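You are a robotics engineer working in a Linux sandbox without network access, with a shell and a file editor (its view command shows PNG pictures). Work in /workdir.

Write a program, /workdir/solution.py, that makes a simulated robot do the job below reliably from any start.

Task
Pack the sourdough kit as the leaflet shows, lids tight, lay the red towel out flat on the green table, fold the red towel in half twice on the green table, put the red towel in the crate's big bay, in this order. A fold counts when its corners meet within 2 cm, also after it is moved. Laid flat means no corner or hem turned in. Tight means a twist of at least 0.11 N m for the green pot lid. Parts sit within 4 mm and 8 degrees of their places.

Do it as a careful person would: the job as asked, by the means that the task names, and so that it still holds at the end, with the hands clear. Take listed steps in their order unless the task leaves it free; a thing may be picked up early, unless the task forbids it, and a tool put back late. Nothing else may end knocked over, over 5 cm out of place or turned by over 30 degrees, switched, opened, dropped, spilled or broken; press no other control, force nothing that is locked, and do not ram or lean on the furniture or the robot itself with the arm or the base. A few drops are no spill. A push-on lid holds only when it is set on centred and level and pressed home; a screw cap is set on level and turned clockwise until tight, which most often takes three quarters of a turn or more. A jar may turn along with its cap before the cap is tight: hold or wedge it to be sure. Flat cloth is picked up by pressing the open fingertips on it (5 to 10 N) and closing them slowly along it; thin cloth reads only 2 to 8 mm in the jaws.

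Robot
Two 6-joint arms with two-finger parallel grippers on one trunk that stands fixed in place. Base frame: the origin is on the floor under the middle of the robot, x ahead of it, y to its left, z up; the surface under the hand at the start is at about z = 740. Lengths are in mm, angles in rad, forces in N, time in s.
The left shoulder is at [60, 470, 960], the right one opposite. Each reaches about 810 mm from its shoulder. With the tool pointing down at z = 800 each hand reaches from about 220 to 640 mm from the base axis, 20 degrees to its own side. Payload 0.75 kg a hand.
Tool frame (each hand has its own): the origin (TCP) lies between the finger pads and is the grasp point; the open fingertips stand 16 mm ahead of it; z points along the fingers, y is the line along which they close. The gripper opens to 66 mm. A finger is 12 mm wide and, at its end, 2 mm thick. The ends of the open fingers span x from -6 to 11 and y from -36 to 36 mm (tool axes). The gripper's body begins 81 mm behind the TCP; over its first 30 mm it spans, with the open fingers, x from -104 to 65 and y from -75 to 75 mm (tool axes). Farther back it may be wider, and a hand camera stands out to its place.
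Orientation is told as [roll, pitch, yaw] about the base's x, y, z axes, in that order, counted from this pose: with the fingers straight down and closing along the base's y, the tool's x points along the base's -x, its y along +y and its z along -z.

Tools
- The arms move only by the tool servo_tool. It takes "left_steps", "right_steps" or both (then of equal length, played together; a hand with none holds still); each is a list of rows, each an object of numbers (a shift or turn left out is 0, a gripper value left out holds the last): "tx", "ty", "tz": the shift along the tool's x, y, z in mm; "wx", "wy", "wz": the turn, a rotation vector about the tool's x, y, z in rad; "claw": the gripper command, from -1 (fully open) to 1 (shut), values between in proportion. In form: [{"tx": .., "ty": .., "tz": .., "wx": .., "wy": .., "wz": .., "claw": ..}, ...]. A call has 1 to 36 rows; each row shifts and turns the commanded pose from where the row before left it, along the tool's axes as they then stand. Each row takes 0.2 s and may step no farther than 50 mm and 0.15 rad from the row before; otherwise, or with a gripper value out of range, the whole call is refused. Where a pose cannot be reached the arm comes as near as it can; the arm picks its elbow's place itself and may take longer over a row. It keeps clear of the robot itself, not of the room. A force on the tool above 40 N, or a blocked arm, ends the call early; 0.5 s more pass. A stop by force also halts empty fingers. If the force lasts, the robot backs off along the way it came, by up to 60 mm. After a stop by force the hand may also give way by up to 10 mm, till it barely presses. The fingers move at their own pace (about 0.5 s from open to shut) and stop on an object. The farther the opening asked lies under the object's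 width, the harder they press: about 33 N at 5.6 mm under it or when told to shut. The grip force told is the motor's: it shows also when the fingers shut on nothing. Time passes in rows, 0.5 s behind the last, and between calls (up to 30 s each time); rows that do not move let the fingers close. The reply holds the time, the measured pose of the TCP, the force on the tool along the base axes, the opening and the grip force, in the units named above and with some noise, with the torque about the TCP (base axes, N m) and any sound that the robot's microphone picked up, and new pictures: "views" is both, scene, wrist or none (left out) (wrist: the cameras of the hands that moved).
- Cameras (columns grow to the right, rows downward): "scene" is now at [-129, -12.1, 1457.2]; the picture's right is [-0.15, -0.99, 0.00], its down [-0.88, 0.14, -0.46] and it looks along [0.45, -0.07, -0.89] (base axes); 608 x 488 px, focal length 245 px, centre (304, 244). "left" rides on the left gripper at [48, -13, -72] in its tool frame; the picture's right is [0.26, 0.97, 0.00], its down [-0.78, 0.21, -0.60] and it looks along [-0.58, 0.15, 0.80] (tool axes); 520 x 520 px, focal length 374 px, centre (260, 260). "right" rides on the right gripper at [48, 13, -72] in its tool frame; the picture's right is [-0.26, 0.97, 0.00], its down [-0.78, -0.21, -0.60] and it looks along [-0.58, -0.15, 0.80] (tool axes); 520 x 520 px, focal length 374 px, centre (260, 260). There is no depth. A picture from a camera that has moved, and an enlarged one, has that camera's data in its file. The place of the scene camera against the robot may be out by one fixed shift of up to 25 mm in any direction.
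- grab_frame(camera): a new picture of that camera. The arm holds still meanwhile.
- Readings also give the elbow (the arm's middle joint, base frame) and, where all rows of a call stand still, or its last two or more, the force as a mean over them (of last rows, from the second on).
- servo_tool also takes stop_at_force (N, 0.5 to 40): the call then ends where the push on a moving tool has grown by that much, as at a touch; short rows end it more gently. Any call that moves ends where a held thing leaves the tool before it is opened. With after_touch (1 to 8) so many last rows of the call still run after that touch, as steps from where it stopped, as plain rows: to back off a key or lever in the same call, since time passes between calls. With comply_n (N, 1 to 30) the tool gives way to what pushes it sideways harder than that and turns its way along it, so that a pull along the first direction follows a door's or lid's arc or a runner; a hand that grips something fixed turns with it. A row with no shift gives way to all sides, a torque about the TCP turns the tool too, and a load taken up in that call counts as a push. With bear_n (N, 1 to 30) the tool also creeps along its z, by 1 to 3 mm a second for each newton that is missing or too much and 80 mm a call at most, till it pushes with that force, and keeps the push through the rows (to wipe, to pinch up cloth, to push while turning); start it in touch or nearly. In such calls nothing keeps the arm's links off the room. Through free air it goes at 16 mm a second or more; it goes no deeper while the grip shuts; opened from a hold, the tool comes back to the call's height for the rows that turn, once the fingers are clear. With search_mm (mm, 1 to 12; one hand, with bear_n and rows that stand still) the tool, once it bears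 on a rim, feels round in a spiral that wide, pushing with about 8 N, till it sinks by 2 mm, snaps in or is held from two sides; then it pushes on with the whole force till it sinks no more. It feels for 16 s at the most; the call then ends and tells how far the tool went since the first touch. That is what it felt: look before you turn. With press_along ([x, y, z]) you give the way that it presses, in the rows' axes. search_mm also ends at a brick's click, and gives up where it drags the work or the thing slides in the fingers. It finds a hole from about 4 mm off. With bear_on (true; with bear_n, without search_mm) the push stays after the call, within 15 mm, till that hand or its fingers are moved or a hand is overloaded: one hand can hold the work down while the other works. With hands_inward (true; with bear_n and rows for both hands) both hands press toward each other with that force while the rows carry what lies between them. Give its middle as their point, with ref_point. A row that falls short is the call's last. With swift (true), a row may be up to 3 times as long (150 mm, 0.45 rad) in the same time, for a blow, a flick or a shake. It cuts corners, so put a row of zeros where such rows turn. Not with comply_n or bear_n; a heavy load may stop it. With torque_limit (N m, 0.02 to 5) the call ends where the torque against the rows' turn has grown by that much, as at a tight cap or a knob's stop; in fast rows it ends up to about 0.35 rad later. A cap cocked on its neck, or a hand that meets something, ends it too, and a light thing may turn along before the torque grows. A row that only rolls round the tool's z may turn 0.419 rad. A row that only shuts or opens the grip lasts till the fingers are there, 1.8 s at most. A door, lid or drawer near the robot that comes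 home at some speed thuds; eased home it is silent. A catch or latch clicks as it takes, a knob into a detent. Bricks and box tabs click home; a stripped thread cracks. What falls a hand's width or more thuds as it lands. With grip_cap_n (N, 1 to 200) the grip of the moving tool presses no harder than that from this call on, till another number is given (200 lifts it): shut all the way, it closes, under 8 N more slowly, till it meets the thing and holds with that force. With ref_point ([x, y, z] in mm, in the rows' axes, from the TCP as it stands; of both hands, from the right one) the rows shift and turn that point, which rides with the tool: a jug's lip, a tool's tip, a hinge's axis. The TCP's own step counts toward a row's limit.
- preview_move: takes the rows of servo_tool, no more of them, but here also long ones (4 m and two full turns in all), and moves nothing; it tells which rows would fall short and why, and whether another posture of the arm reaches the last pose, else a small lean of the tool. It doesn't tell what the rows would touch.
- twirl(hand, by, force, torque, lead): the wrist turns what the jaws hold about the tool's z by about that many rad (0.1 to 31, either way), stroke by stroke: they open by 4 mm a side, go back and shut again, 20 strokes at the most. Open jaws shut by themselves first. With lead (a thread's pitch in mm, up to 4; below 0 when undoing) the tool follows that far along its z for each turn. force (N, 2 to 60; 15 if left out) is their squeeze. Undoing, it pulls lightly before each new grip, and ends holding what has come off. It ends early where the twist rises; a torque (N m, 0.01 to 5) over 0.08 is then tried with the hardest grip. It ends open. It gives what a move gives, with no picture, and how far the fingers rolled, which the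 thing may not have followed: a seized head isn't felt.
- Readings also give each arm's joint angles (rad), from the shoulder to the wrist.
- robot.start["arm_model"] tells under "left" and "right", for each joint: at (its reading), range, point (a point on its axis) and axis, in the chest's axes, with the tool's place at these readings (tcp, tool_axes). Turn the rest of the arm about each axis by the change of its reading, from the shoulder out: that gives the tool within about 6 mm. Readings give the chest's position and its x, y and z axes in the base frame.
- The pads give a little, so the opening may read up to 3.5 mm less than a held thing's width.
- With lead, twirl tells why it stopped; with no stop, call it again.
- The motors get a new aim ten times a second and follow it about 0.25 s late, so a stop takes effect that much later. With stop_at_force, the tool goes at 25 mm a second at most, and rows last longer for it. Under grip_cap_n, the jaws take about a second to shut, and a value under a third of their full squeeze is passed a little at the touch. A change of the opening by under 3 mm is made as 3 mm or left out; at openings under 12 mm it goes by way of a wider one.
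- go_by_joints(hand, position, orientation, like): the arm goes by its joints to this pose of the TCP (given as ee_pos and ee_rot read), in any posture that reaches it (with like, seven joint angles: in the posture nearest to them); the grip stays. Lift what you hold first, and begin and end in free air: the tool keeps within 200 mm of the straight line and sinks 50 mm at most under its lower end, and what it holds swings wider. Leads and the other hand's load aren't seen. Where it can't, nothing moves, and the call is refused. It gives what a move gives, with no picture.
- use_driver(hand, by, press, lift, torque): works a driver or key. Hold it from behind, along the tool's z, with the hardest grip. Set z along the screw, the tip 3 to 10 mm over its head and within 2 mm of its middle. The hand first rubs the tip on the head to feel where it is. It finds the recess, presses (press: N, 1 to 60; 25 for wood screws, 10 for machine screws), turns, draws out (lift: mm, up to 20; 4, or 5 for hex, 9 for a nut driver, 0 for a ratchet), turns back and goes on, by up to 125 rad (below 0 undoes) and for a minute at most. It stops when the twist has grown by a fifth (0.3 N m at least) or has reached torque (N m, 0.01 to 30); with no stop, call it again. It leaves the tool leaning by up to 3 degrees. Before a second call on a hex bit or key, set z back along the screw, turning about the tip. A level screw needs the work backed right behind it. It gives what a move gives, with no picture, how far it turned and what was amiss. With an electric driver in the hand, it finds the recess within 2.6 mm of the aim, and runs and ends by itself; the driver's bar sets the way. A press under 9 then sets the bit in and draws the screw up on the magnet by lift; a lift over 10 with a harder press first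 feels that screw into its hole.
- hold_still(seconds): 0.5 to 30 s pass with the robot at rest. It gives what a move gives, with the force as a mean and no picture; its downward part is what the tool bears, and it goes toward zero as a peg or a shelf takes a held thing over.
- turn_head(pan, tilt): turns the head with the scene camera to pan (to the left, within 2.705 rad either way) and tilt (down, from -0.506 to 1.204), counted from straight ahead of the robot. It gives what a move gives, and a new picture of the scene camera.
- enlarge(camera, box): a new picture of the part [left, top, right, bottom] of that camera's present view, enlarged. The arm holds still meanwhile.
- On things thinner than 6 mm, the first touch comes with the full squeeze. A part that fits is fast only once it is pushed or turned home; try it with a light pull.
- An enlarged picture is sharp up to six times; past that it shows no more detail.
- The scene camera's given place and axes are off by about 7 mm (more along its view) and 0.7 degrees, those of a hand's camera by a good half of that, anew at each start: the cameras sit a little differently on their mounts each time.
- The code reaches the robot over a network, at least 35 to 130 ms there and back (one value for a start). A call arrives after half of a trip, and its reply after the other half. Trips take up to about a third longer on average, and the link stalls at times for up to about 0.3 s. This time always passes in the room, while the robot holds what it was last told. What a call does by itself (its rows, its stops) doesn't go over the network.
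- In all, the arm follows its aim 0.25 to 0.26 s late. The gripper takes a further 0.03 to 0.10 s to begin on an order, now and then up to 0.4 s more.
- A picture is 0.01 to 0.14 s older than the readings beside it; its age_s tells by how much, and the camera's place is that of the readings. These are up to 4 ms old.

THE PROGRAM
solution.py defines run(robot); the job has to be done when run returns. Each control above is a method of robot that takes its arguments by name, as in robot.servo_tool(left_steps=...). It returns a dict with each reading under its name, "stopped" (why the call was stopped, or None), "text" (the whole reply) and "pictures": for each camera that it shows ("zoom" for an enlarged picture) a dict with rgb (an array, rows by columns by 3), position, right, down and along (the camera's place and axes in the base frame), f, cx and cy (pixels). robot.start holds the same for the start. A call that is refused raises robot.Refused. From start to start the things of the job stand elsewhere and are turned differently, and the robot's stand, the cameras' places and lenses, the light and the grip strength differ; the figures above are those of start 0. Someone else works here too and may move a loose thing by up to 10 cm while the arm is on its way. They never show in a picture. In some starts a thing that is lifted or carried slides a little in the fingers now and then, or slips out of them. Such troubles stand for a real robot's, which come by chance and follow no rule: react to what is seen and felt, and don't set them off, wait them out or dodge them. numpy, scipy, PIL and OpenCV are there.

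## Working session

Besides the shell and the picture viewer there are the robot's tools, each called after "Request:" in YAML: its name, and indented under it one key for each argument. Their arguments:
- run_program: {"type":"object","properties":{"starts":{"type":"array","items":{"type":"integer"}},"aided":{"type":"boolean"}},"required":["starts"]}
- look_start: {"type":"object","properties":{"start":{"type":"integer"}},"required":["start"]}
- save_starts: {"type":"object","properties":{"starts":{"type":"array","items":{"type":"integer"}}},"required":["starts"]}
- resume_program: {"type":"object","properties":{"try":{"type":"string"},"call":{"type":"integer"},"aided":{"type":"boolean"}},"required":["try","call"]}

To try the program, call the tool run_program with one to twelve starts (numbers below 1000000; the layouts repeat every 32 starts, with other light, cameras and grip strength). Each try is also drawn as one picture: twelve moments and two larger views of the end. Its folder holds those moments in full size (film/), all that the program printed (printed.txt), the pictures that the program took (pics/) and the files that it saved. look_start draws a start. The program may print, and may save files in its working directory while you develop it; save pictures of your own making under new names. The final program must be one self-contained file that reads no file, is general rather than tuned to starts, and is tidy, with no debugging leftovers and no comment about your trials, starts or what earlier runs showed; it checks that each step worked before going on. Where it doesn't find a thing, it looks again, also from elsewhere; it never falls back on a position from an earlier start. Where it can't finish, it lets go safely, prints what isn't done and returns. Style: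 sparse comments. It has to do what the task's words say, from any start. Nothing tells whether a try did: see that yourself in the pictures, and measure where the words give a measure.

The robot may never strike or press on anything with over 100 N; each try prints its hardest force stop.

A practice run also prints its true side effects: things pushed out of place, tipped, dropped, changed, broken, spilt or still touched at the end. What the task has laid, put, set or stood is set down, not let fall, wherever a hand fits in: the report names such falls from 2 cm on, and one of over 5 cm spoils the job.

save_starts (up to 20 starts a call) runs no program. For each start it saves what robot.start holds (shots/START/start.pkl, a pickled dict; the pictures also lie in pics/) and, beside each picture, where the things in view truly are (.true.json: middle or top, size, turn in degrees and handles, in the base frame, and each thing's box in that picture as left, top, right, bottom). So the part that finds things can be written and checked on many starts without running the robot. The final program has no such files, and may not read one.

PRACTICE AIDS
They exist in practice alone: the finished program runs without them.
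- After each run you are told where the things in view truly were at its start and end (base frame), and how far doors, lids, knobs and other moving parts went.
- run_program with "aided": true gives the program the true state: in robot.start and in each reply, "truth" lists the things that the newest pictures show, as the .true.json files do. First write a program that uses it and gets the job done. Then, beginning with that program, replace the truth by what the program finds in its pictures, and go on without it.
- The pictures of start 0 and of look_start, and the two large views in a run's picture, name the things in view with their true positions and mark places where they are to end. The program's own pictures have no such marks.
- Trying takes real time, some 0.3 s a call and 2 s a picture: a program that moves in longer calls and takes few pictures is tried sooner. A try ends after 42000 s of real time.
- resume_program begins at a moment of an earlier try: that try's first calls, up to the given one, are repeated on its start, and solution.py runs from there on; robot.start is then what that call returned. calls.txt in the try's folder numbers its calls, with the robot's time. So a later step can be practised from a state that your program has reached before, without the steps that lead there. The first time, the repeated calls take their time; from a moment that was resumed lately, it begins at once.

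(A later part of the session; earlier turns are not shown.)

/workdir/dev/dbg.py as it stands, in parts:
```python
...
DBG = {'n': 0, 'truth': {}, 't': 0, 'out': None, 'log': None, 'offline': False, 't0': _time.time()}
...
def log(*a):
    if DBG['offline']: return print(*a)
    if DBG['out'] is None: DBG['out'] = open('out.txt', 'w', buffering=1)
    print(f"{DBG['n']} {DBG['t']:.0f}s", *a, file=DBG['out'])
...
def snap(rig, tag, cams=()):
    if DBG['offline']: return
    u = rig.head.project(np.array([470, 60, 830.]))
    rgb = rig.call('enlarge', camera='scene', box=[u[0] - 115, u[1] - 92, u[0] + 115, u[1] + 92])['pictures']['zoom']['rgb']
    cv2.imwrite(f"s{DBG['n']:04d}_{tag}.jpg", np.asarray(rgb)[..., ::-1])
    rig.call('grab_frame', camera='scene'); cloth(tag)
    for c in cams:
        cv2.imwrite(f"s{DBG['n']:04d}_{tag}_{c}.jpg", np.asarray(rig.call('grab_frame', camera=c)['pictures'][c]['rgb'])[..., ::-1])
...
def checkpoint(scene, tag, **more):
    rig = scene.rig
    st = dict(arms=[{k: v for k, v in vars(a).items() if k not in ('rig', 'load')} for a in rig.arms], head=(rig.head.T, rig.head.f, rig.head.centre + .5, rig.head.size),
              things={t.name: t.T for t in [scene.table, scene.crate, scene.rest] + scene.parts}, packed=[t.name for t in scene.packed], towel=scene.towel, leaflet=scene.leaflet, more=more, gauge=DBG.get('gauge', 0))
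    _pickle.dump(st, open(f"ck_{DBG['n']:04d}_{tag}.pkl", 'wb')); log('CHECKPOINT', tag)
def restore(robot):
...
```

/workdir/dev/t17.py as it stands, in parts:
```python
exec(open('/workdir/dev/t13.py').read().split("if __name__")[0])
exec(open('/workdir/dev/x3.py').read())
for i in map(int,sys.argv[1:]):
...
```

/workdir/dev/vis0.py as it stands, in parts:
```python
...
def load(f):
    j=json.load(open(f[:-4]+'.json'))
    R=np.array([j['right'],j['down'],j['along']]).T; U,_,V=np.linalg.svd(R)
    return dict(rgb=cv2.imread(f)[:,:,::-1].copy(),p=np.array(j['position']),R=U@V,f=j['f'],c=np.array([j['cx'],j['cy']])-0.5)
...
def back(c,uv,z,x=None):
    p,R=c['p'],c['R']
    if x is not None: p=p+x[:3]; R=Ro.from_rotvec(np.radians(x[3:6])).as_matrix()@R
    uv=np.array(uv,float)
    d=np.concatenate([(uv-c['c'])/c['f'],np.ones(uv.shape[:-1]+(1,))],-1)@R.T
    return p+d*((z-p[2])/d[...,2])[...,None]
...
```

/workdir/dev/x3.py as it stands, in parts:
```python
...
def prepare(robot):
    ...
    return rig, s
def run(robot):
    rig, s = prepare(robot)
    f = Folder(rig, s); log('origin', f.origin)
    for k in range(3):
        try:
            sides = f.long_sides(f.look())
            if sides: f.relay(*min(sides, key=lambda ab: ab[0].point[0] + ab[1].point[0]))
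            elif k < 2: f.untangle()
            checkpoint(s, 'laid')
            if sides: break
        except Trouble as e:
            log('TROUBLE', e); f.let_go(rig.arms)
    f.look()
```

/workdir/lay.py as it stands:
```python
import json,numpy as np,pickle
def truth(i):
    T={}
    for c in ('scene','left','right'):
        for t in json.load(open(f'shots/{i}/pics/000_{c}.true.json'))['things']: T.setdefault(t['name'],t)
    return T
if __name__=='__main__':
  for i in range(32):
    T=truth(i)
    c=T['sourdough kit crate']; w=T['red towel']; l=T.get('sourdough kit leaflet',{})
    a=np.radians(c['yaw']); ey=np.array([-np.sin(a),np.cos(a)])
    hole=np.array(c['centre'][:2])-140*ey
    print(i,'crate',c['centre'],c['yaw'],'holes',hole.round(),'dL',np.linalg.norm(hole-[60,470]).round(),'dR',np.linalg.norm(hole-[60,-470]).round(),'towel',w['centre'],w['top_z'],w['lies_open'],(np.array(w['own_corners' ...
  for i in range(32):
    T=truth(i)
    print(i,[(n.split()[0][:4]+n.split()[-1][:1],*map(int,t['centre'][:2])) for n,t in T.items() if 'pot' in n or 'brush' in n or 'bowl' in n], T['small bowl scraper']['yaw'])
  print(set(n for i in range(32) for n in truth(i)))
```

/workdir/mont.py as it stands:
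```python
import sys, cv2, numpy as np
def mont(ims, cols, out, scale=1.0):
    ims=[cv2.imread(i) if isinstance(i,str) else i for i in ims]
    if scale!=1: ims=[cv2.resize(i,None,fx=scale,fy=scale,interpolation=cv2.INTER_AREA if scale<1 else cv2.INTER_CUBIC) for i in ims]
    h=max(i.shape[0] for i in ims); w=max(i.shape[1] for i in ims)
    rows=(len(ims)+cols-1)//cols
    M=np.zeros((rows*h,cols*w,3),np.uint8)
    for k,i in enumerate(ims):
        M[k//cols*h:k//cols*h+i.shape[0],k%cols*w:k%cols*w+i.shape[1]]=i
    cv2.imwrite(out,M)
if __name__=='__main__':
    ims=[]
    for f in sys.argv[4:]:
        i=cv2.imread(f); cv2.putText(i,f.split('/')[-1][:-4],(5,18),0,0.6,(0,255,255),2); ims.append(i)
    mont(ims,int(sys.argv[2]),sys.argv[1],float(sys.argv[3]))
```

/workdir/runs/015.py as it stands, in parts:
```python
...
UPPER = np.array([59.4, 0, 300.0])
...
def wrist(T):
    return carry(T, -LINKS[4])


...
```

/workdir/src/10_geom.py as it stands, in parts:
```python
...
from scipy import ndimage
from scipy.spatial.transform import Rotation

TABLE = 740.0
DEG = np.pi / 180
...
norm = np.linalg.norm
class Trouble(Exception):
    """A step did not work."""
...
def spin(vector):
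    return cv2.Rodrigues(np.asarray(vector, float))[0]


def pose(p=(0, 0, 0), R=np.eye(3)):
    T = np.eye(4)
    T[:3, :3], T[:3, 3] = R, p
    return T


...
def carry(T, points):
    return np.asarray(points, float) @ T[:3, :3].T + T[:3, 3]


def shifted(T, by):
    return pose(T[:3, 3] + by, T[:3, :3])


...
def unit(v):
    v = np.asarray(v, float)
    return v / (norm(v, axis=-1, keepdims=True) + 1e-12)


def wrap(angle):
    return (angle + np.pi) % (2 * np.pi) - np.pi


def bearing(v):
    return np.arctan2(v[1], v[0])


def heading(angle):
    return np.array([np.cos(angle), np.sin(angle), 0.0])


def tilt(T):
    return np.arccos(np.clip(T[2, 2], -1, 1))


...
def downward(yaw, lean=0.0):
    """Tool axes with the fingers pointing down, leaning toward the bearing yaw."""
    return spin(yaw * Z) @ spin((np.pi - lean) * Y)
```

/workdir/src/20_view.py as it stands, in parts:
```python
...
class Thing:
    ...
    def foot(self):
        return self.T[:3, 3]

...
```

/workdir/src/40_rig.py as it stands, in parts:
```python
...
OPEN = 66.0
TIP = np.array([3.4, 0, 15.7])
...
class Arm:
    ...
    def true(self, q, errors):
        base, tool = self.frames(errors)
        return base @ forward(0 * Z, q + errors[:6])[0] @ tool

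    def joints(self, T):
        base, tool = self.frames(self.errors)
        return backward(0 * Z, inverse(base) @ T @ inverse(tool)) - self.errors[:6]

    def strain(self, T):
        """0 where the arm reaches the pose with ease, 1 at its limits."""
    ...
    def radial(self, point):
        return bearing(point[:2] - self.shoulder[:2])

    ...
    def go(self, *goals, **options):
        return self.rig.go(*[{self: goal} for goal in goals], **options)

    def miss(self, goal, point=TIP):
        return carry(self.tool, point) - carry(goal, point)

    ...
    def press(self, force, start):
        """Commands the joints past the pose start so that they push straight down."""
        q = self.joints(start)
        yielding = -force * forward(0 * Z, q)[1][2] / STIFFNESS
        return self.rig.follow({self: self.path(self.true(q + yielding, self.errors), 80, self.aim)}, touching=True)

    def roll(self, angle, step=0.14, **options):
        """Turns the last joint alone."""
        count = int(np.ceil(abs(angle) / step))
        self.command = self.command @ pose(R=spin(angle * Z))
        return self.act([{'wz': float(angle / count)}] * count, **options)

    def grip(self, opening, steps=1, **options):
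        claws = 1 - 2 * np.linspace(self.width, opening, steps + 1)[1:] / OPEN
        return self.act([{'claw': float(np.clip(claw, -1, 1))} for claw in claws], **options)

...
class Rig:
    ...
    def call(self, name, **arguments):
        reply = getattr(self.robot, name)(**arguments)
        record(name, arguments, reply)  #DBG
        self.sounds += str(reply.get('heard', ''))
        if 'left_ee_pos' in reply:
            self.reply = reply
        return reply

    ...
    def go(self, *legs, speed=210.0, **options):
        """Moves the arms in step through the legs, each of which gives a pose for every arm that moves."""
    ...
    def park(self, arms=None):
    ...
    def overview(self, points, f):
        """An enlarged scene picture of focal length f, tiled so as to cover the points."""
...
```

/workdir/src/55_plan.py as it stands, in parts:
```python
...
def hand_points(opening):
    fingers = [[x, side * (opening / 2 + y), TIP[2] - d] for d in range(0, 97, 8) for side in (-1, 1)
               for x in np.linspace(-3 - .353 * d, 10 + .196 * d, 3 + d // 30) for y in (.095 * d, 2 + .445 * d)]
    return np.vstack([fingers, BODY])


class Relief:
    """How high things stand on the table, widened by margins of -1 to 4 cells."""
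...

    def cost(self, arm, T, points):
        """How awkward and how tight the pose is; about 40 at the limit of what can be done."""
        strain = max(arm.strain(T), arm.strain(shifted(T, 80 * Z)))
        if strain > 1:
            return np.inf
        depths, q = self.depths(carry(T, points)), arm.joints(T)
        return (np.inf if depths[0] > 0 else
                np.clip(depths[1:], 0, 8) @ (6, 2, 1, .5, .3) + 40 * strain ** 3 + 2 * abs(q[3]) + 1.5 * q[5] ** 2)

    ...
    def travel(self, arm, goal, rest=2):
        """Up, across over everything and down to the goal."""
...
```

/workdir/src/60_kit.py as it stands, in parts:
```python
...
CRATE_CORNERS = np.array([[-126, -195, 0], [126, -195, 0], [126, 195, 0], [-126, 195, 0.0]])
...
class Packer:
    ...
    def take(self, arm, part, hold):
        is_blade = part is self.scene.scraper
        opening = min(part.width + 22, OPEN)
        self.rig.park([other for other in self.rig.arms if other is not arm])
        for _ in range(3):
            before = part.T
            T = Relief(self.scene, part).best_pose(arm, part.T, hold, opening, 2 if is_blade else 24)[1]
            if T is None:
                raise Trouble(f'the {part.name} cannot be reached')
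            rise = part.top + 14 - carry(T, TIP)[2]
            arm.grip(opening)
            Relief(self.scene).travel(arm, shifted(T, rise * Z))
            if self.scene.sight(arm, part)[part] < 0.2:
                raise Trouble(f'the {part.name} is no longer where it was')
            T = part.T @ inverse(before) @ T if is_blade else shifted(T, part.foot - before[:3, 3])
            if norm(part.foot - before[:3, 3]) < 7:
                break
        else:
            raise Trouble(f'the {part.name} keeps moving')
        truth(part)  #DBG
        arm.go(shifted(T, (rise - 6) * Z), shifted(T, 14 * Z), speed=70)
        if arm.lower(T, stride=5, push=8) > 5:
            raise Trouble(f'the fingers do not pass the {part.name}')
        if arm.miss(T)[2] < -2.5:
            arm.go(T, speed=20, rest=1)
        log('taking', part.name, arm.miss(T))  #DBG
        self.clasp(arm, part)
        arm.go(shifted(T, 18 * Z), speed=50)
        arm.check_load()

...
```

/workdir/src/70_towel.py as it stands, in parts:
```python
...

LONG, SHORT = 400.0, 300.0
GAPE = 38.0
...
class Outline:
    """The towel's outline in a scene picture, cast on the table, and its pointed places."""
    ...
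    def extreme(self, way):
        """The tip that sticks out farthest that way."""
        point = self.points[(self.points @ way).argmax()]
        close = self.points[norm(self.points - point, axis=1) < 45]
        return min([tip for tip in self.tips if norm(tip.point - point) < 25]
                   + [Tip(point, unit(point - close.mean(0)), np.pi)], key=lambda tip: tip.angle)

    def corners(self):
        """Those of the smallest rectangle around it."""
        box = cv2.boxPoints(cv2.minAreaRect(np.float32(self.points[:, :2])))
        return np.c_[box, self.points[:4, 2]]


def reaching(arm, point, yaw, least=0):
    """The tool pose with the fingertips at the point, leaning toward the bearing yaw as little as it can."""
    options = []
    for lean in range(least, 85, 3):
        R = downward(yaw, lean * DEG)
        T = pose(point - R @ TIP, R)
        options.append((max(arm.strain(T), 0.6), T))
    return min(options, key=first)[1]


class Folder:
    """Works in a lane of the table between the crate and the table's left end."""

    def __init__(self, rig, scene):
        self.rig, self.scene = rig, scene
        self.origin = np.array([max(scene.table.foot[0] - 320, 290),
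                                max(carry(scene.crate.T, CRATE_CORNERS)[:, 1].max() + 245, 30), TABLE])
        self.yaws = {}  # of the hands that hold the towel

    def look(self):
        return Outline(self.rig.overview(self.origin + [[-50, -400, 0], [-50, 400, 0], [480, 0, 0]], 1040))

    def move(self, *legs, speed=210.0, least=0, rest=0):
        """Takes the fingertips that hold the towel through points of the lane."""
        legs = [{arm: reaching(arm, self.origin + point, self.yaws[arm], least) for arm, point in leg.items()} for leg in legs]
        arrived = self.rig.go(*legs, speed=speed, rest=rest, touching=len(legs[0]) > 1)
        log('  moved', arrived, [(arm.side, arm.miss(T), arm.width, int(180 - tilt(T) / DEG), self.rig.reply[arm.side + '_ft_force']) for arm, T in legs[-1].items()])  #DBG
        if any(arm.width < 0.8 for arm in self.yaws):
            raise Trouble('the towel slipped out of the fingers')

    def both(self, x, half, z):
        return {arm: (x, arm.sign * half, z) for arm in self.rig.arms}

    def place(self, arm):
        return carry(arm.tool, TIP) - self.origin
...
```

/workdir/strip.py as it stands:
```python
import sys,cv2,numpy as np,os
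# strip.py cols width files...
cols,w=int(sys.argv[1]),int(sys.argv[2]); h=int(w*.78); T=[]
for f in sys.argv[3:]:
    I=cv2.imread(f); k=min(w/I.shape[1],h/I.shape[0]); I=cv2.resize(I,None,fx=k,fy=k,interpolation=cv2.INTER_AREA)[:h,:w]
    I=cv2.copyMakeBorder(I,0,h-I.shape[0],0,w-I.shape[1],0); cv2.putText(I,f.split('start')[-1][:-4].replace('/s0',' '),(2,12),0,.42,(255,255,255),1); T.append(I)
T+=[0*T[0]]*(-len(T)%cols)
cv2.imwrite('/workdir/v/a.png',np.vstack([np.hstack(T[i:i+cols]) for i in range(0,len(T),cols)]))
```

View /workdir/v/a.png

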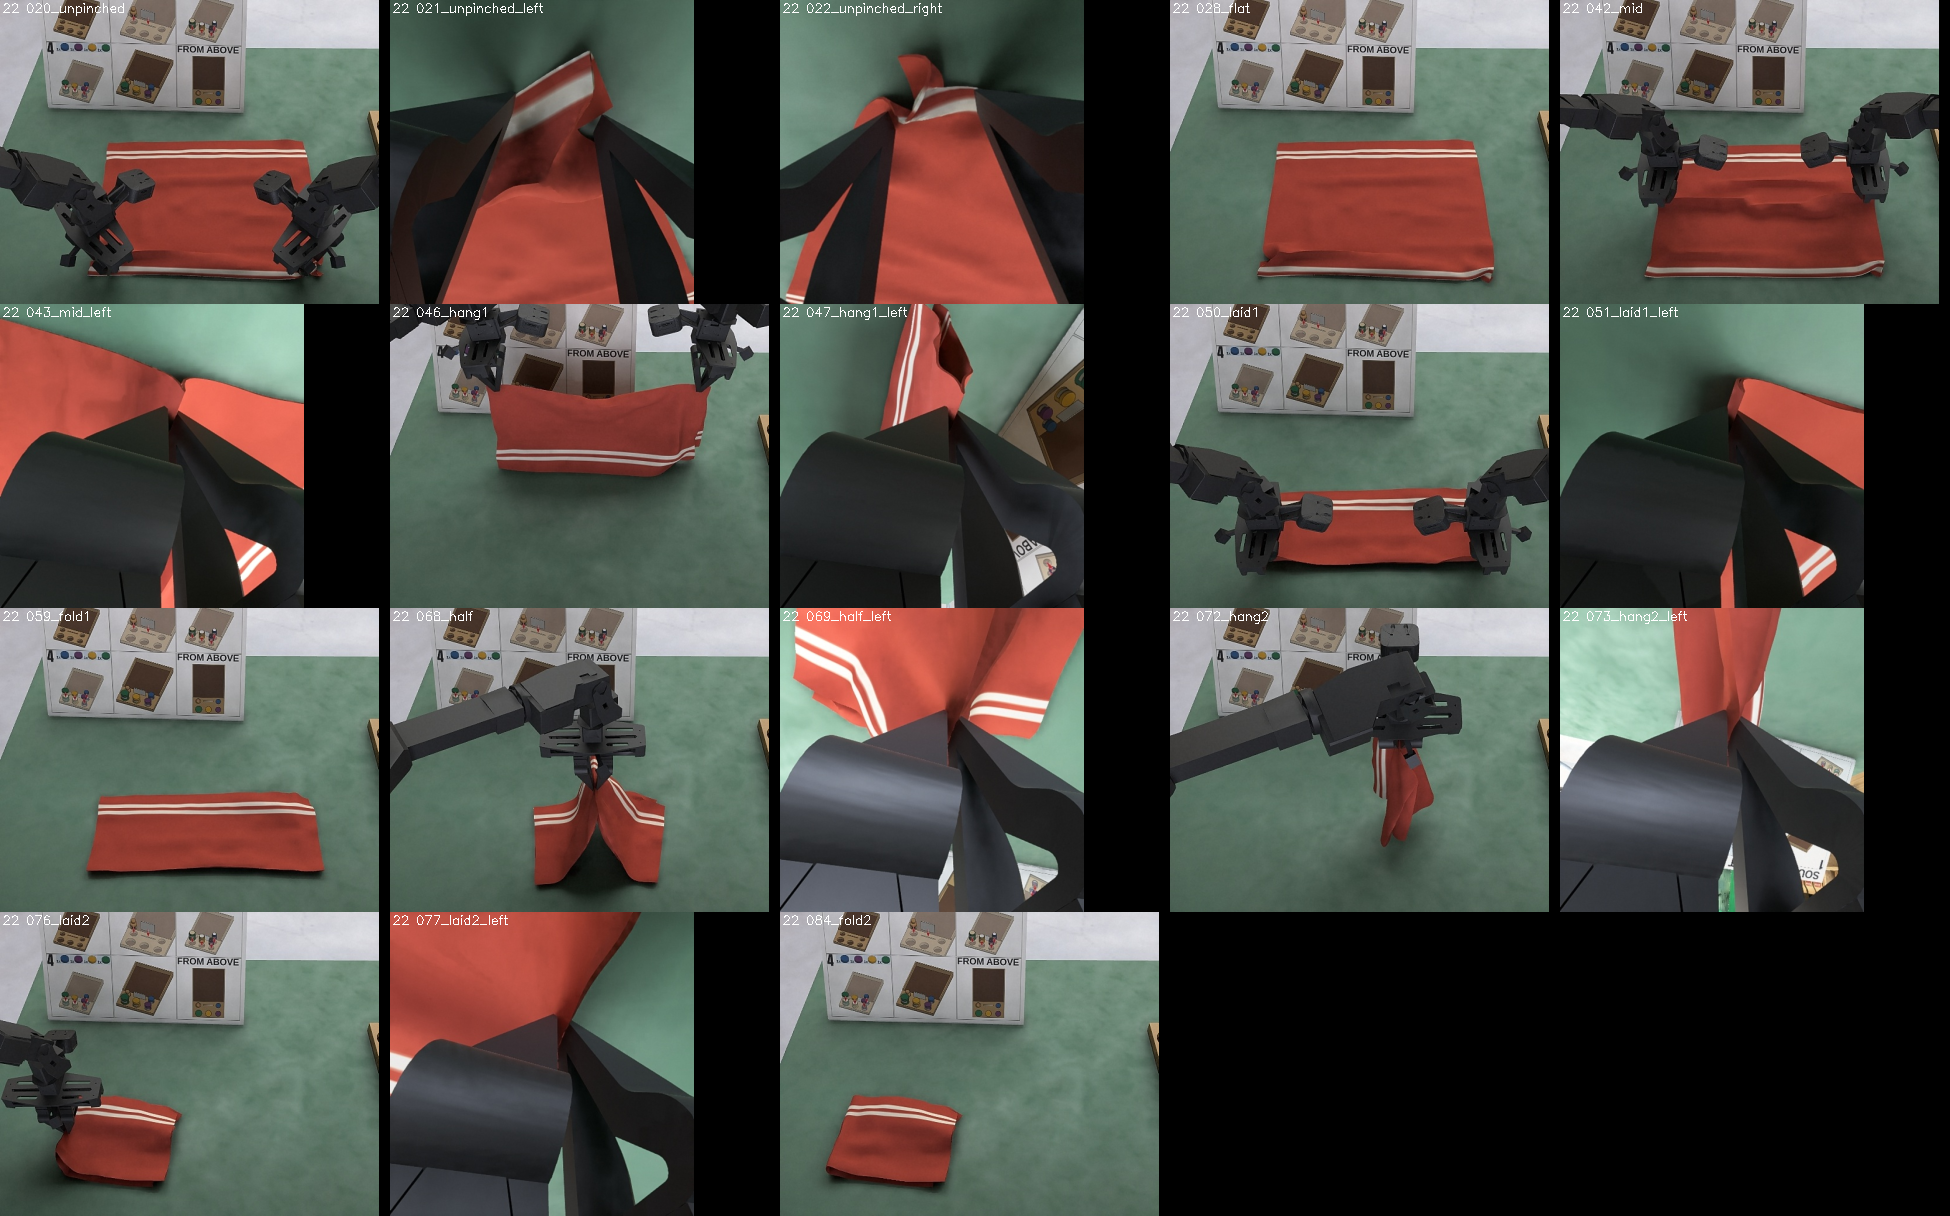

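```bash
cd /workdir && cat dev/lib.py; cat dev/t13.py | head -30; python3 - <<'E'
import json,glob
for s in (0,1,2,3):
    f=glob.glob(f'shots/{s}/pics/*scene*.true.json')[0]
    d=json.load(open(f)); d=d if isinstance(d,list) else d.get('things',d)
    print([t for t in d if 'towel' in t['name'] or 'bay' in t['name']])
E
```

```text
import os,sys,glob,json,pickle,time
sys.path.insert(0,'/workdir')
from mont import mont
for f in sorted(glob.glob('/workdir/src/*.py'))+['/workdir/dev/dbg.py']: exec(compile(open(f).read(),f,'exec'))
np.set_printoptions(precision=2,suppress=True,linewidth=200)
def pic(f):
    j=json.load(open(f[:-4]+'.json')); j['rgb']=cv2.imread(f)[:,:,::-1].copy(); return j
def vw(f):
    j=pic(f); return View(j['rgb'],camera_pose(j),j['f'],(j['cx'],j['cy']))
def tw(g): return g*[1,1,1,1/DEG,1/DEG,1/DEG]
def reading(r,h): return pose(r[h+'_ee_pos'],Rotation.from_euler('xyz',r[h+'_ee_rot']).as_matrix()@np.diag([-1.,1,-1]))
def truthT(t):
    if 'top' in t: return standing(t['top'])
    return standing(t['centre'],t['yaw']*DEG,t['foot_top_z'][0])
DBG['offline']=True
def stream(f):
    f=open(f if f.endswith('.pkl') else f'/workdir/runs/{f}/log.pkl','rb')
    while True:
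        try: yield pickle.load(f)
        except Exception: return
exec(open('/workdir/dev/lib.py').read())
import lay
class Fake:
    def __init__(s,i): s.start=pickle.load(open(f'/workdir/shots/{i}/start.pkl','rb'))
def world(i):
    rig=Rig(Fake(i)); s=Scene(rig); T=lay.truth(i)
    s.table.T=standing(T.get('green table',{'top':[600,-70]})['top'])
    for t in [s.crate,s.rest]+s.parts:
        n=TRUE_NAMES.get(t.name,t.name)
        if n in T: t.T=truthT(T[n])
    if s.rest.T is None: s.rest.T=shifted(s.scraper.T,-6*Z)
    v=vw(f'/workdir/shots/{i}/pics/000_scene.png'); s.find_clutter(v)
    patch=np.maximum(footprint(np.array(T['red towel']['corners'])),s.towel>0)>0
    s.towel=np.float32(patch*np.minimum(15+1.5*CELL*ndimage.distance_transform_edt(patch),60)); s.leaflet=0*s.towel
    return rig,s,Packer(rig,s)
if __name__=='__main__':
  log=lambda *a:None
  for i in map(int,sys.argv[1:]):
    rig,s,p=world(i); t0=time.time(); out=[i]
    for k in range(4):
        if p.crate_is_handy(): break
        try: path=p.plan_drag(p.shortfall,12)
        except Trouble as e: out.append(str(e)); break
        b=p.shortfall(s.crate.T); s.crate.T=path[-1]@inverse(path[0])@s.crate.T; g=gap(path[0],path[-1]); out.append('drag %.0f>%.0f (%.0fmm %.0fdeg)'%(b,p.shortfall(s.crate.T),norm(g[:3]),g[5]/DEG))
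    r=Relief(s,s.scraper)
    out.append([round(r.best_pose(rig.left,s.scraper.T,holding_blade(l),26,2)[0],0) for l in (43,-38)])
    out.append([round(r.best_pose(rig.right,p.seat(s.scraper),holding_blade(l),26,2)[0],0) for l in (43,-38)])
    s.packed.append(s.scraper); s.follow_crate()
    for part in s.parts[1:]*('hops' in os.environ):
        h=''
[{'name': 'red towel', 'centre': [414.0, -28.0, 757.0], 'corners': [[525.0, -1.0, 756.0], [348.0, 95.0, 752.0], [273.0, -49.0, 745.0], [531.0, -96.0, 743.0]], 'top_z': 801.0, 'own_corners': [[471.0, 8.0, 741.0], [531.0, -96.0, 743.0], [353.0, -21.0, 748.0], [348.0, 95.0, 752.0]], 'lies_open': 0.26, 'box': [247, 165, 310, 225]}, {'name': "crate's big bay", 'top': [601.0, -472.0, 745.0], 'size': [236.0, 250.0], 'yaw': -146.0}]
[{'name': 'red towel', 'centre': [380.0, 82.0, 759.0], 'corners': [[484.0, 118.0, 742.0], [285.0, 195.0, 751.0], [233.0, 33.0, 753.0], [488.0, 26.0, 741.0]], 'top_z': 798.0, 'own_corners': [[431.0, 131.0, 741.0], [500.0, 34.0, 741.0], [301.0, 73.0, 741.0], [285.0, 195.0, 751.0]], 'lies_open': 0.27, 'box': [258, 201, 329, 274]}, {'name': "crate's big bay", 'top': [551.0, -229.0, 745.0], 'size': [236.0, 250.0], 'yaw': -83.0}]
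[{'name': 'red towel', 'centre': [410.0, -37.0, 758.0], 'corners': [[540.0, -83.0, 752.0], [495.0, 43.0, 741.0], [268.0, 13.0, 763.0], [322.0, -125.0, 758.0]], 'top_z': 801.0, 'own_corners': [[470.0, 22.0, 741.0], [540.0, -83.0, 752.0], [350.0, -58.0, 741.0], [351.0, 77.0, 741.0]], 'lies_open': 0.29, 'box': [280, 187, 337, 250]}, {'name': "crate's big bay", 'top': [656.0, -370.0, 745.0], 'size': [236.0, 250.0], 'yaw': -119.0}]
[{'name': 'red towel', 'centre': [430.0, -118.0, 759.0], 'corners': [[534.0, -82.0, 742.0], [335.0, -5.0, 751.0], [283.0, -167.0, 753.0], [538.0, -174.0, 741.0]], 'top_z': 798.0, 'own_corners': [[481.0, -69.0, 741.0], [550.0, -166.0, 741.0], [351.0, -127.0, 741.0], [335.0, -5.0, 751.0]], 'lies_open': 0.27, 'box': [305, 197, 370, 264]}, {'name': "crate's big bay", 'top': [569.0, -394.0, 745.0], 'size': [236.0, 250.0], 'yaw': -15.0}]
```

```bash
cd /workdir && python3 strip.py 3 640 runs/018_start22/s00*look.jpg
```

```text
(no output)
```

View /workdir/v/a.png

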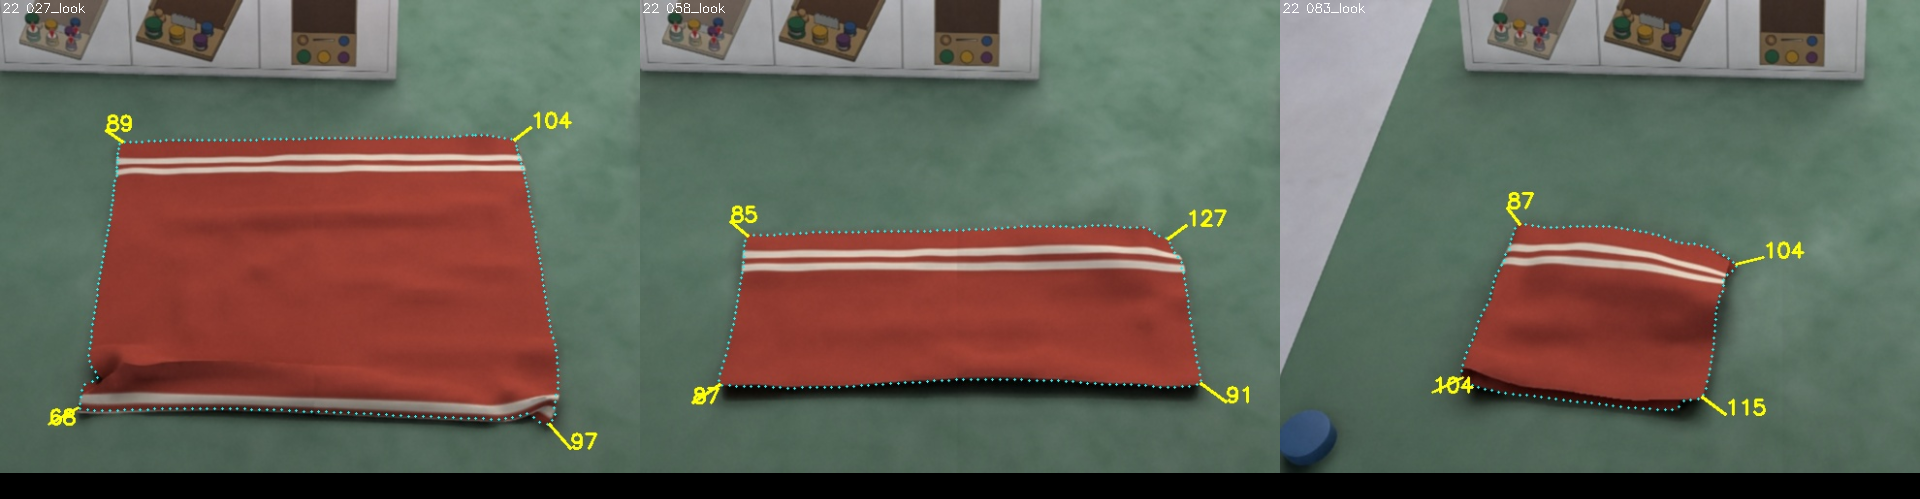

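```bash
cd /workdir && python3 - <<'E'
s=open('src/70_towel.py').read()
a=s.index("    def corners(self):")
s=s[:a].replace("LONG, SHORT = 400.0, 300.0","LONG, SHORT = 395.0, 335.0")+'''    def corners(self):
        """Near right, far right, far left and near left, from a line fitted to each side."""
        box = np.c_[cv2.boxPoints(cv2.minAreaRect(np.float32(self.points[:, :2]))), self.points[:4, 2]]
        box = box[np.argsort([bearing(corner - box.mean(0)) for corner in box])]
        lines = []
        for a, b in zip(np.roll(box, 1, 0), box):
            along, inward = unit(b - a), np.cross(Z, unit(b - a))
            s, depth = (self.points - a) @ along, (self.points - a) @ inward
            near = (np.abs(s / norm(b - a) - 0.5) < 0.42) & (depth < 0.4 * depth.max())
            slope, offset = np.polyfit(s[near], depth[near], 1) if near.sum() > 5 else (0, 0)
            normal = inward - slope * along
            lines.append(np.r_[normal[:2], -offset - normal @ a])
        meets = np.cross(lines, np.roll(lines, -1, 0))
        return np.c_[meets[:, :2] / meets[:, 2:], box[:, 2]]

    def flaw(self):
        """How far it strays from a four-sided shape."""
        corners = self.corners()
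        sides = np.vstack([np.linspace(a, b, 30) for a, b in zip(np.roll(corners, 1, 0), corners)])
        return cKDTree(self.points).query(sides)[0].max()

    def long_side(self, way):
        """The square corners (left, right) at the ends of the side that faces that way along x, if it is a long one."""
        a, b = (self.extreme(unit([way, side, 0])) for side in (1, -1))
        if all(55 * DEG < tip.angle < 115 * DEG for tip in (a, b)) and a.point[1] - b.point[1] > 250 and a.out @ b.out > -0.6:
            return (a, b) if 0.89 * LONG < norm(a.point - b.point) < 1.05 * LONG else None


def reaching(arm, point, yaw, toward, least=0):
    """The tool pose with the fingertips at the point, leaning toward that bearing as little as it can."""
    options = []
    for lean in range(least, 85, 3):
        R = spin(lean * DEG * np.cross(heading(toward), Z)) @ downward(yaw)
        T = pose(point - R @ TIP, R)
        options.append((max(arm.strain(T), 0.6), T))
    return min(options, key=first)[1]


def limb(arm, T):
    """Points of the hand and the forearm."""
    q = arm.joints(T)
    elbow = arm.shoulder + spin(q[0] * Z) @ spin(q[1] * Y) @ UPPER
    core = np.vstack([np.linspace(carry(T, -110 * Z), wrist(T), 4), np.linspace(wrist(T), elbow, 10)])
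    return np.vstack([carry(T, hand_points(GAPE))] + [core + 35 * way for way in (X, Y, Z, -X, -Y, -Z)])


class Folder:
    """Works in a lane of the table between the crate and the table's left end."""

    def __init__(self, rig, scene):
        self.rig, self.scene = rig, scene
        self.origin = np.array([max(scene.table.foot[0] - 320, 295),
                                max(carry(scene.crate.T, CRATE_CORNERS)[:, 1].max() + 245, 30), TABLE])
        self.yaws = {}  # of the hands that hold the towel, the latest last

    def look(self):
        return Outline(self.rig.overview(self.origin + [[-50, -400, 0], [-50, 400, 0], [480, 0, 0]], 1040))

    def place(self, arm):
        return carry(arm.tool, TIP) - self.origin

    def span(self):
        places = [self.place(arm) for arm in self.yaws]
        return norm(places[0] - places[-1])

    def abreast(self, x, span, z):
        return {arm: np.array([x, arm.sign * span / 2, z]) for arm in self.yaws}

    def move(self, *legs, speed=210.0, least=0, rest=0):
        """Takes the fingertips that hold the towel through points of the lane."""
        legs = [{arm: reaching(arm, self.origin + point, self.yaws[arm], arm.radial(self.origin + point), least)
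                 for arm, point in leg.items()} for leg in legs]
        arrived = self.rig.go(*legs, speed=speed, rest=rest, touching=len(legs[0]) > 1)
        log('  moved', arrived, [(arm.side, arm.miss(T), arm.width, int(180 - tilt(T) / DEG), self.rig.reply[arm.side + '_ft_force']) for arm, T in legs[-1].items()])  #DBG
        if any(arm.width < 0.8 for arm in self.yaws):
            raise Trouble('the towel slipped out of the fingers')

    def pinching(self, arm, point, yaw, play=60):
        """The cost, the yaw and the tool pose of the best pinch at the point that closes about square to the yaw."""
        relief, options = Relief(self.scene, 'towel'), []
        others = [cKDTree(limb(other, other.tool)) for other in self.yaws if other is not arm]
        for half, off in itertools.product((0, 180), range(-play, play + 1, 10)):
            turned = yaw + (half + off) * DEG
            T = reaching(arm, point * (1, 1, 0) + (TABLE + 2) * Z, turned, turned)
            cost = relief.cost(arm, T, hand_points(GAPE), 45) / 3 + abs(off) + (180 - tilt(T) / DEG) / 2
            if cost < np.inf and any(other.query(limb(arm, T))[0].min() < 20 for other in others):
                cost = np.inf
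            options.append((cost + 15 * abs(wrap(turned - arm.radial(point))), turned, T))
        return min(options, key=first)

    def pinch(self, arm, point, yaw, play=0, gape=GAPE, force=9):
        cost, yaw, T = self.pinching(arm, point, yaw, play)
        if cost == np.inf:
            raise Trouble('the towel cannot be reached')
        arm.grip(gape)
        Relief(self.scene, 'towel').travel(arm, shifted(T, 45 * Z), 1)
        arm.go(shifted(T, 10 * Z), speed=70)
        arm.aim = arm.tool
        arm.press(force, T)
        arm.grip(0, 6)
        log('pinch', arm.side, point, 'yaw %.0f lean %.0f' % (wrap(yaw) / DEG, 180 - tilt(T) / DEG), arm.miss(T), arm.width, self.rig.reply[arm.side + '_ft_force'])  #DBG
        arm.go(shifted(T, 8 * Z), speed=60)
        if arm.width < 0.8:
            raise Trouble('the fingers missed the towel')
        self.yaws[arm] = yaw

    def set_down(self, arms):
        """Opens the fingers while they bear on the table, which smooths the pleat out again."""
        self.move({arm: self.place(arm) * (1, 1, 0) + 10 * Z for arm in arms}, speed=150)
        for arm in arms:
            arm.aim = arm.tool
            arm.press(6, shifted(arm.tool, (2 - self.place(arm)[2]) * Z))
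        self.let_go(arms)

    def let_go(self, arms, opening=GAPE, way=0 * Z):
        for arm in arms:
            self.yaws.pop(arm, None)
        rows = [{'claw': float(1 - 2 * width / OPEN)} for width in np.linspace(12, opening, 4)]
        self.rig.call('servo_tool', **{arm.side + '_steps': rows for arm in arms})
        self.rig.go(*[{arm: shifted(arm.tool, by) for arm in arms} for by in (14 * way + 10 * Z, 30 * way + 45 * Z)], speed=100)
        self.rig.park(arms)

    def stretch(self, x, z, span, least=0):
        """Moves the hands apart till the towel holds them back."""
        while span < 520:
            self.move(self.abreast(x, span, z), least=least)
            if self.span() < span - 8:
                break
            span += 16
        log('span', span, self.span())  #DBG
        return self.span() + 2

    def trail(self):
        """Lets the towel hang and lays it down with its lowest part toward the robot; returns the span of the hands."""
        alone = len(self.yaws) == 1
        span, height = (140, 550) if alone else (self.span(), 450)
        self.move({arm: self.place(arm) * (1, 1, 0) + max(self.place(a)[2] for a in self.yaws) * Z + 60 * Z for arm in self.yaws}, least=20)
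        self.yaws = {arm: -arm.sign * 40 * DEG for arm in self.yaws}
        self.move(self.abreast(150, span, height), rest=4)
        if not alone:
            span = self.stretch(150, height, span + 16)
        snap(self.rig, 'hang')  #DBG
        eye, shadow = self.rig.head.eye - self.origin, self.look().extreme(-X).point - self.origin
        length = np.clip(height - eye[2] * (shadow[0] - 150) / (shadow[0] - eye[0]), 180, height - 25)
        log('length', length)  #DBG
        spans = (0, 200, 440) if alone else (span,) * 3
        self.move(self.abreast(-60, spans[0], length + 40), rest=1)
        self.move(self.abreast(-50, spans[0], length + 15), self.abreast(110, spans[1], length - 65),
                  self.abreast(290, spans[2], max(length - 290, 20)), speed=160, least=30)
        return span

    def regrip(self, outline, span):
        """One hand takes a trailing corner; best one that shares a long side with the other hand's."""
        nearest, options = outline.extreme(-X), []
        for arm, keeper in itertools.permutations(self.rig.arms):
            for tip in outline.tips + [nearest] if keeper in self.yaws else ():
                behind = tip.point[0] - nearest.point[0]
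                if behind < 90:
                    apart = norm(tip.point - self.origin - self.place(keeper))
                    cost = (self.pinching(arm, tip.point - 28 * tip.out, bearing(tip.out))[0] / 2 + behind / 2
                            + max(tip.angle / DEG - 100, 0) + max(LONG - 25 - apart, 0) / 2
                            + (keeper is not list(self.yaws)[-1]) * (10 if span > LONG else 80))
                    options.append((cost, arm, tip))
        _, arm, tip = min(options, key=first)
        if arm in self.yaws:
            self.set_down([arm])
            tip = min(self.look().tips + [tip._replace(point=tip.point + 40 * Z)], key=lambda other: norm(other.point - tip.point))
        self.pinch(arm, tip.point - 28 * tip.out, bearing(tip.out), 60)

    def first_grip(self, outline):
        tips = outline.tips + [outline.extreme(way) for way in (X, Y, -X, -Y)]
        _, arm, tip = min(((self.pinching(arm, tip.point - 28 * tip.out, bearing(tip.out))[0] / 3 + tip.angle / DEG
                            - 0.3 * tip.point[1], arm, tip) for arm in self.rig.arms for tip in tips), key=first)
        self.pinch(arm, tip.point - 28 * tip.out, bearing(tip.out), 60)

    def relay(self, side, way, slant=0):
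        """Lifts the towel by a long side and lays it down again, trailing the other."""
        along = unit(side[0].point - side[1].point)
        out = way * np.cross(along, Z)
        for arm, tip in zip(self.rig.arms, side):
            self.pinch(arm, tip.point - 20 * out - 22 * arm.sign * along, bearing(way * out) + way * arm.sign * slant, 40)
        self.yaws = {arm: yaw - bearing(way * out) for arm, yaw in self.yaws.items()}
        span, middle = self.span(), SHORT / 2 - 15
        self.move({arm: self.place(arm) + 100 * Z for arm in self.yaws}, self.abreast(middle, span, SHORT + 30))
        span = self.stretch(middle, SHORT + 30, span + 4)
        self.move(self.abreast(middle - 215 * way, span, SHORT + 20), rest=2)
        snap(self.rig, 'hang')  #DBG
        self.move(*[self.abreast(middle + x * way, span, z) for x, z in ((-210, SHORT - 15), (-80, SHORT - 80), (125, 40), (SHORT / 2 - 20, 10))], speed=160)
        self.set_down(self.rig.arms)

    def recover(self):
        """Takes away the hands that hold nothing."""
        self.yaws = {arm: yaw for arm, yaw in self.yaws.items() if arm.width > 0.8}
        empty = [arm for arm in self.rig.arms if arm not in self.yaws]
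        if empty:
            self.let_go(empty)

    def flatten(self):
        way, passes = -1, 0
        for _ in range(9):
            try:
                if self.yaws:
                    span = self.trail()
                    outline = self.look()
                    if len(self.yaws) == 2 and outline.long_side(-1):
                        self.set_down(self.rig.arms)
                        way = -1
                    else:
                        self.regrip(outline, span)
                    continue
                outline = self.look()
                corners = outline.corners()
                log('flaw %.1f' % outline.flaw(), norm(corners - np.roll(corners, 1, 0), axis=1))  #DBG
                if passes >= 2 and outline.flaw() < 10:
                    return
                if outline.long_side(way):
                    self.relay(outline.long_side(way), way, SLANTS[passes % 4] * DEG)
                    way, passes = -way, passes + 1
                else:
                    self.first_grip(outline)
            except Trouble as trouble:
                log('TROUBLE', trouble)  #DBG
                self.recover()
        raise Trouble('the towel does not lie flat')

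    def fold_lengthwise(self):
        """Lifts the towel by its middle line, so that both halves hang, and lays them down together."""
        corners = self.look().corners()
        ends = corners[2:].mean(0), corners[:2].mean(0)
        along = unit(ends[0] - ends[1])
        for arm, end in zip(self.rig.arms, ends):
            self.pinch(arm, end - 22 * arm.sign * along, bearing(along))
        self.yaws = {arm: -arm.sign * np.pi / 2 for arm in self.yaws}
        span, length = self.span() + 6, SHORT / 2
        self.move(self.abreast(length, span, length - 40), self.abreast(length + 30, span, length + 40),
                  self.abreast(300, span, length + 30), rest=2)
        snap(self.rig, 'hang1')  #DBG
        self.move(*[self.abreast(x, span, z) for x, z in ((295, length), (150, length - 70), (50, 20), (30, 8))], speed=160)
        self.let_go(self.rig.arms, 22, -X)

    def fold_across(self):
        arm, corners = self.rig.left, self.look().corners()
        along = unit(corners[2:].mean(0) - corners[:2].mean(0))
        self.pinch(arm, corners.mean(0), bearing(along) - np.pi / 2)
        spot, length = self.place(arm) * (1, 1, 0), LONG / 2
        for k in range(2):
            self.move({arm: spot + (length + 50) * Z}, {arm: spot - 60 * along + (length + 35) * Z}, rest=2)
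            snap(self.rig, 'hang2')  #DBG
            self.move(*[{arm: spot + x * along + z * Z} for x, z in ((-55, length + 10), (85, length - 60), (210, 20), (240, 10))], speed=160)
            snap(self.rig, 'laid2')  #DBG
        self.let_go([arm], 22, along)
'''
open('src/70_towel.py','w').write(s)
s=open('src/10_geom.py').read().replace("from scipy.spatial.transform","from scipy.spatial import cKDTree\nfrom scipy.spatial.transform"); open('src/10_geom.py','w').write(s)
s=open('src/55_plan.py').read().replace("def cost(self, arm, T, points):","def cost(self, arm, T, points, rise=80):").replace("shifted(T, 80 * Z)","shifted(T, rise * Z)"); open('src/55_plan.py','w').write(s)
s=open('dev/x3.py').read()
s=s[:s.index("def run(robot)")]+'''def towel(rig, s):
    global SLANTS
    SLANTS = [(0, 0, 45, 30), (45, 30, 0, 0)][int(s.crate.foot[0]) % 2]
    f = Folder(rig, s); log('origin', f.origin, SLANTS)
    try:
        f.flatten(); checkpoint(s, 'flat')
        f.fold_lengthwise(); checkpoint(s, 'fold1')
        f.fold_across(); f.look(); checkpoint(s, 'fold2')
    except Trouble as e: log('TROUBLE', e)
def run(robot):
    towel(*(restore(robot)[:2] if 'STATE' in globals() else prepare(robot)))
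'''
open('dev/x3.py','w').write(s)
E
ls runs | tail -20; grep -H CHECKPOINT runs/015_*/out.txt | head
```

```text
014.py
014_start0
014_start10
014_start11
014_start15
014_start22
014_start25
014_start3
014_start8
015.py
015_start0
015_start10
015_start11
015_start15
015_start22
015_start25
015_start8
016_start22
017_start22
018_start22
runs/015_start0/out.txt:78 146s CHECKPOINT clear
runs/015_start0/out.txt:140 278s CHECKPOINT laid
runs/015_start0/out.txt:161 337s CHECKPOINT laid
runs/015_start10/out.txt:80 133s CHECKPOINT clear
runs/015_start10/out.txt:118 211s CHECKPOINT laid
runs/015_start11/out.txt:86 160s CHECKPOINT clear
runs/015_start15/out.txt:94 185s CHECKPOINT clear
runs/015_start15/out.txt:132 260s CHECKPOINT laid
runs/015_start22/out.txt:95 195s CHECKPOINT clear
runs/015_start22/out.txt:157 335s CHECKPOINT laid
```

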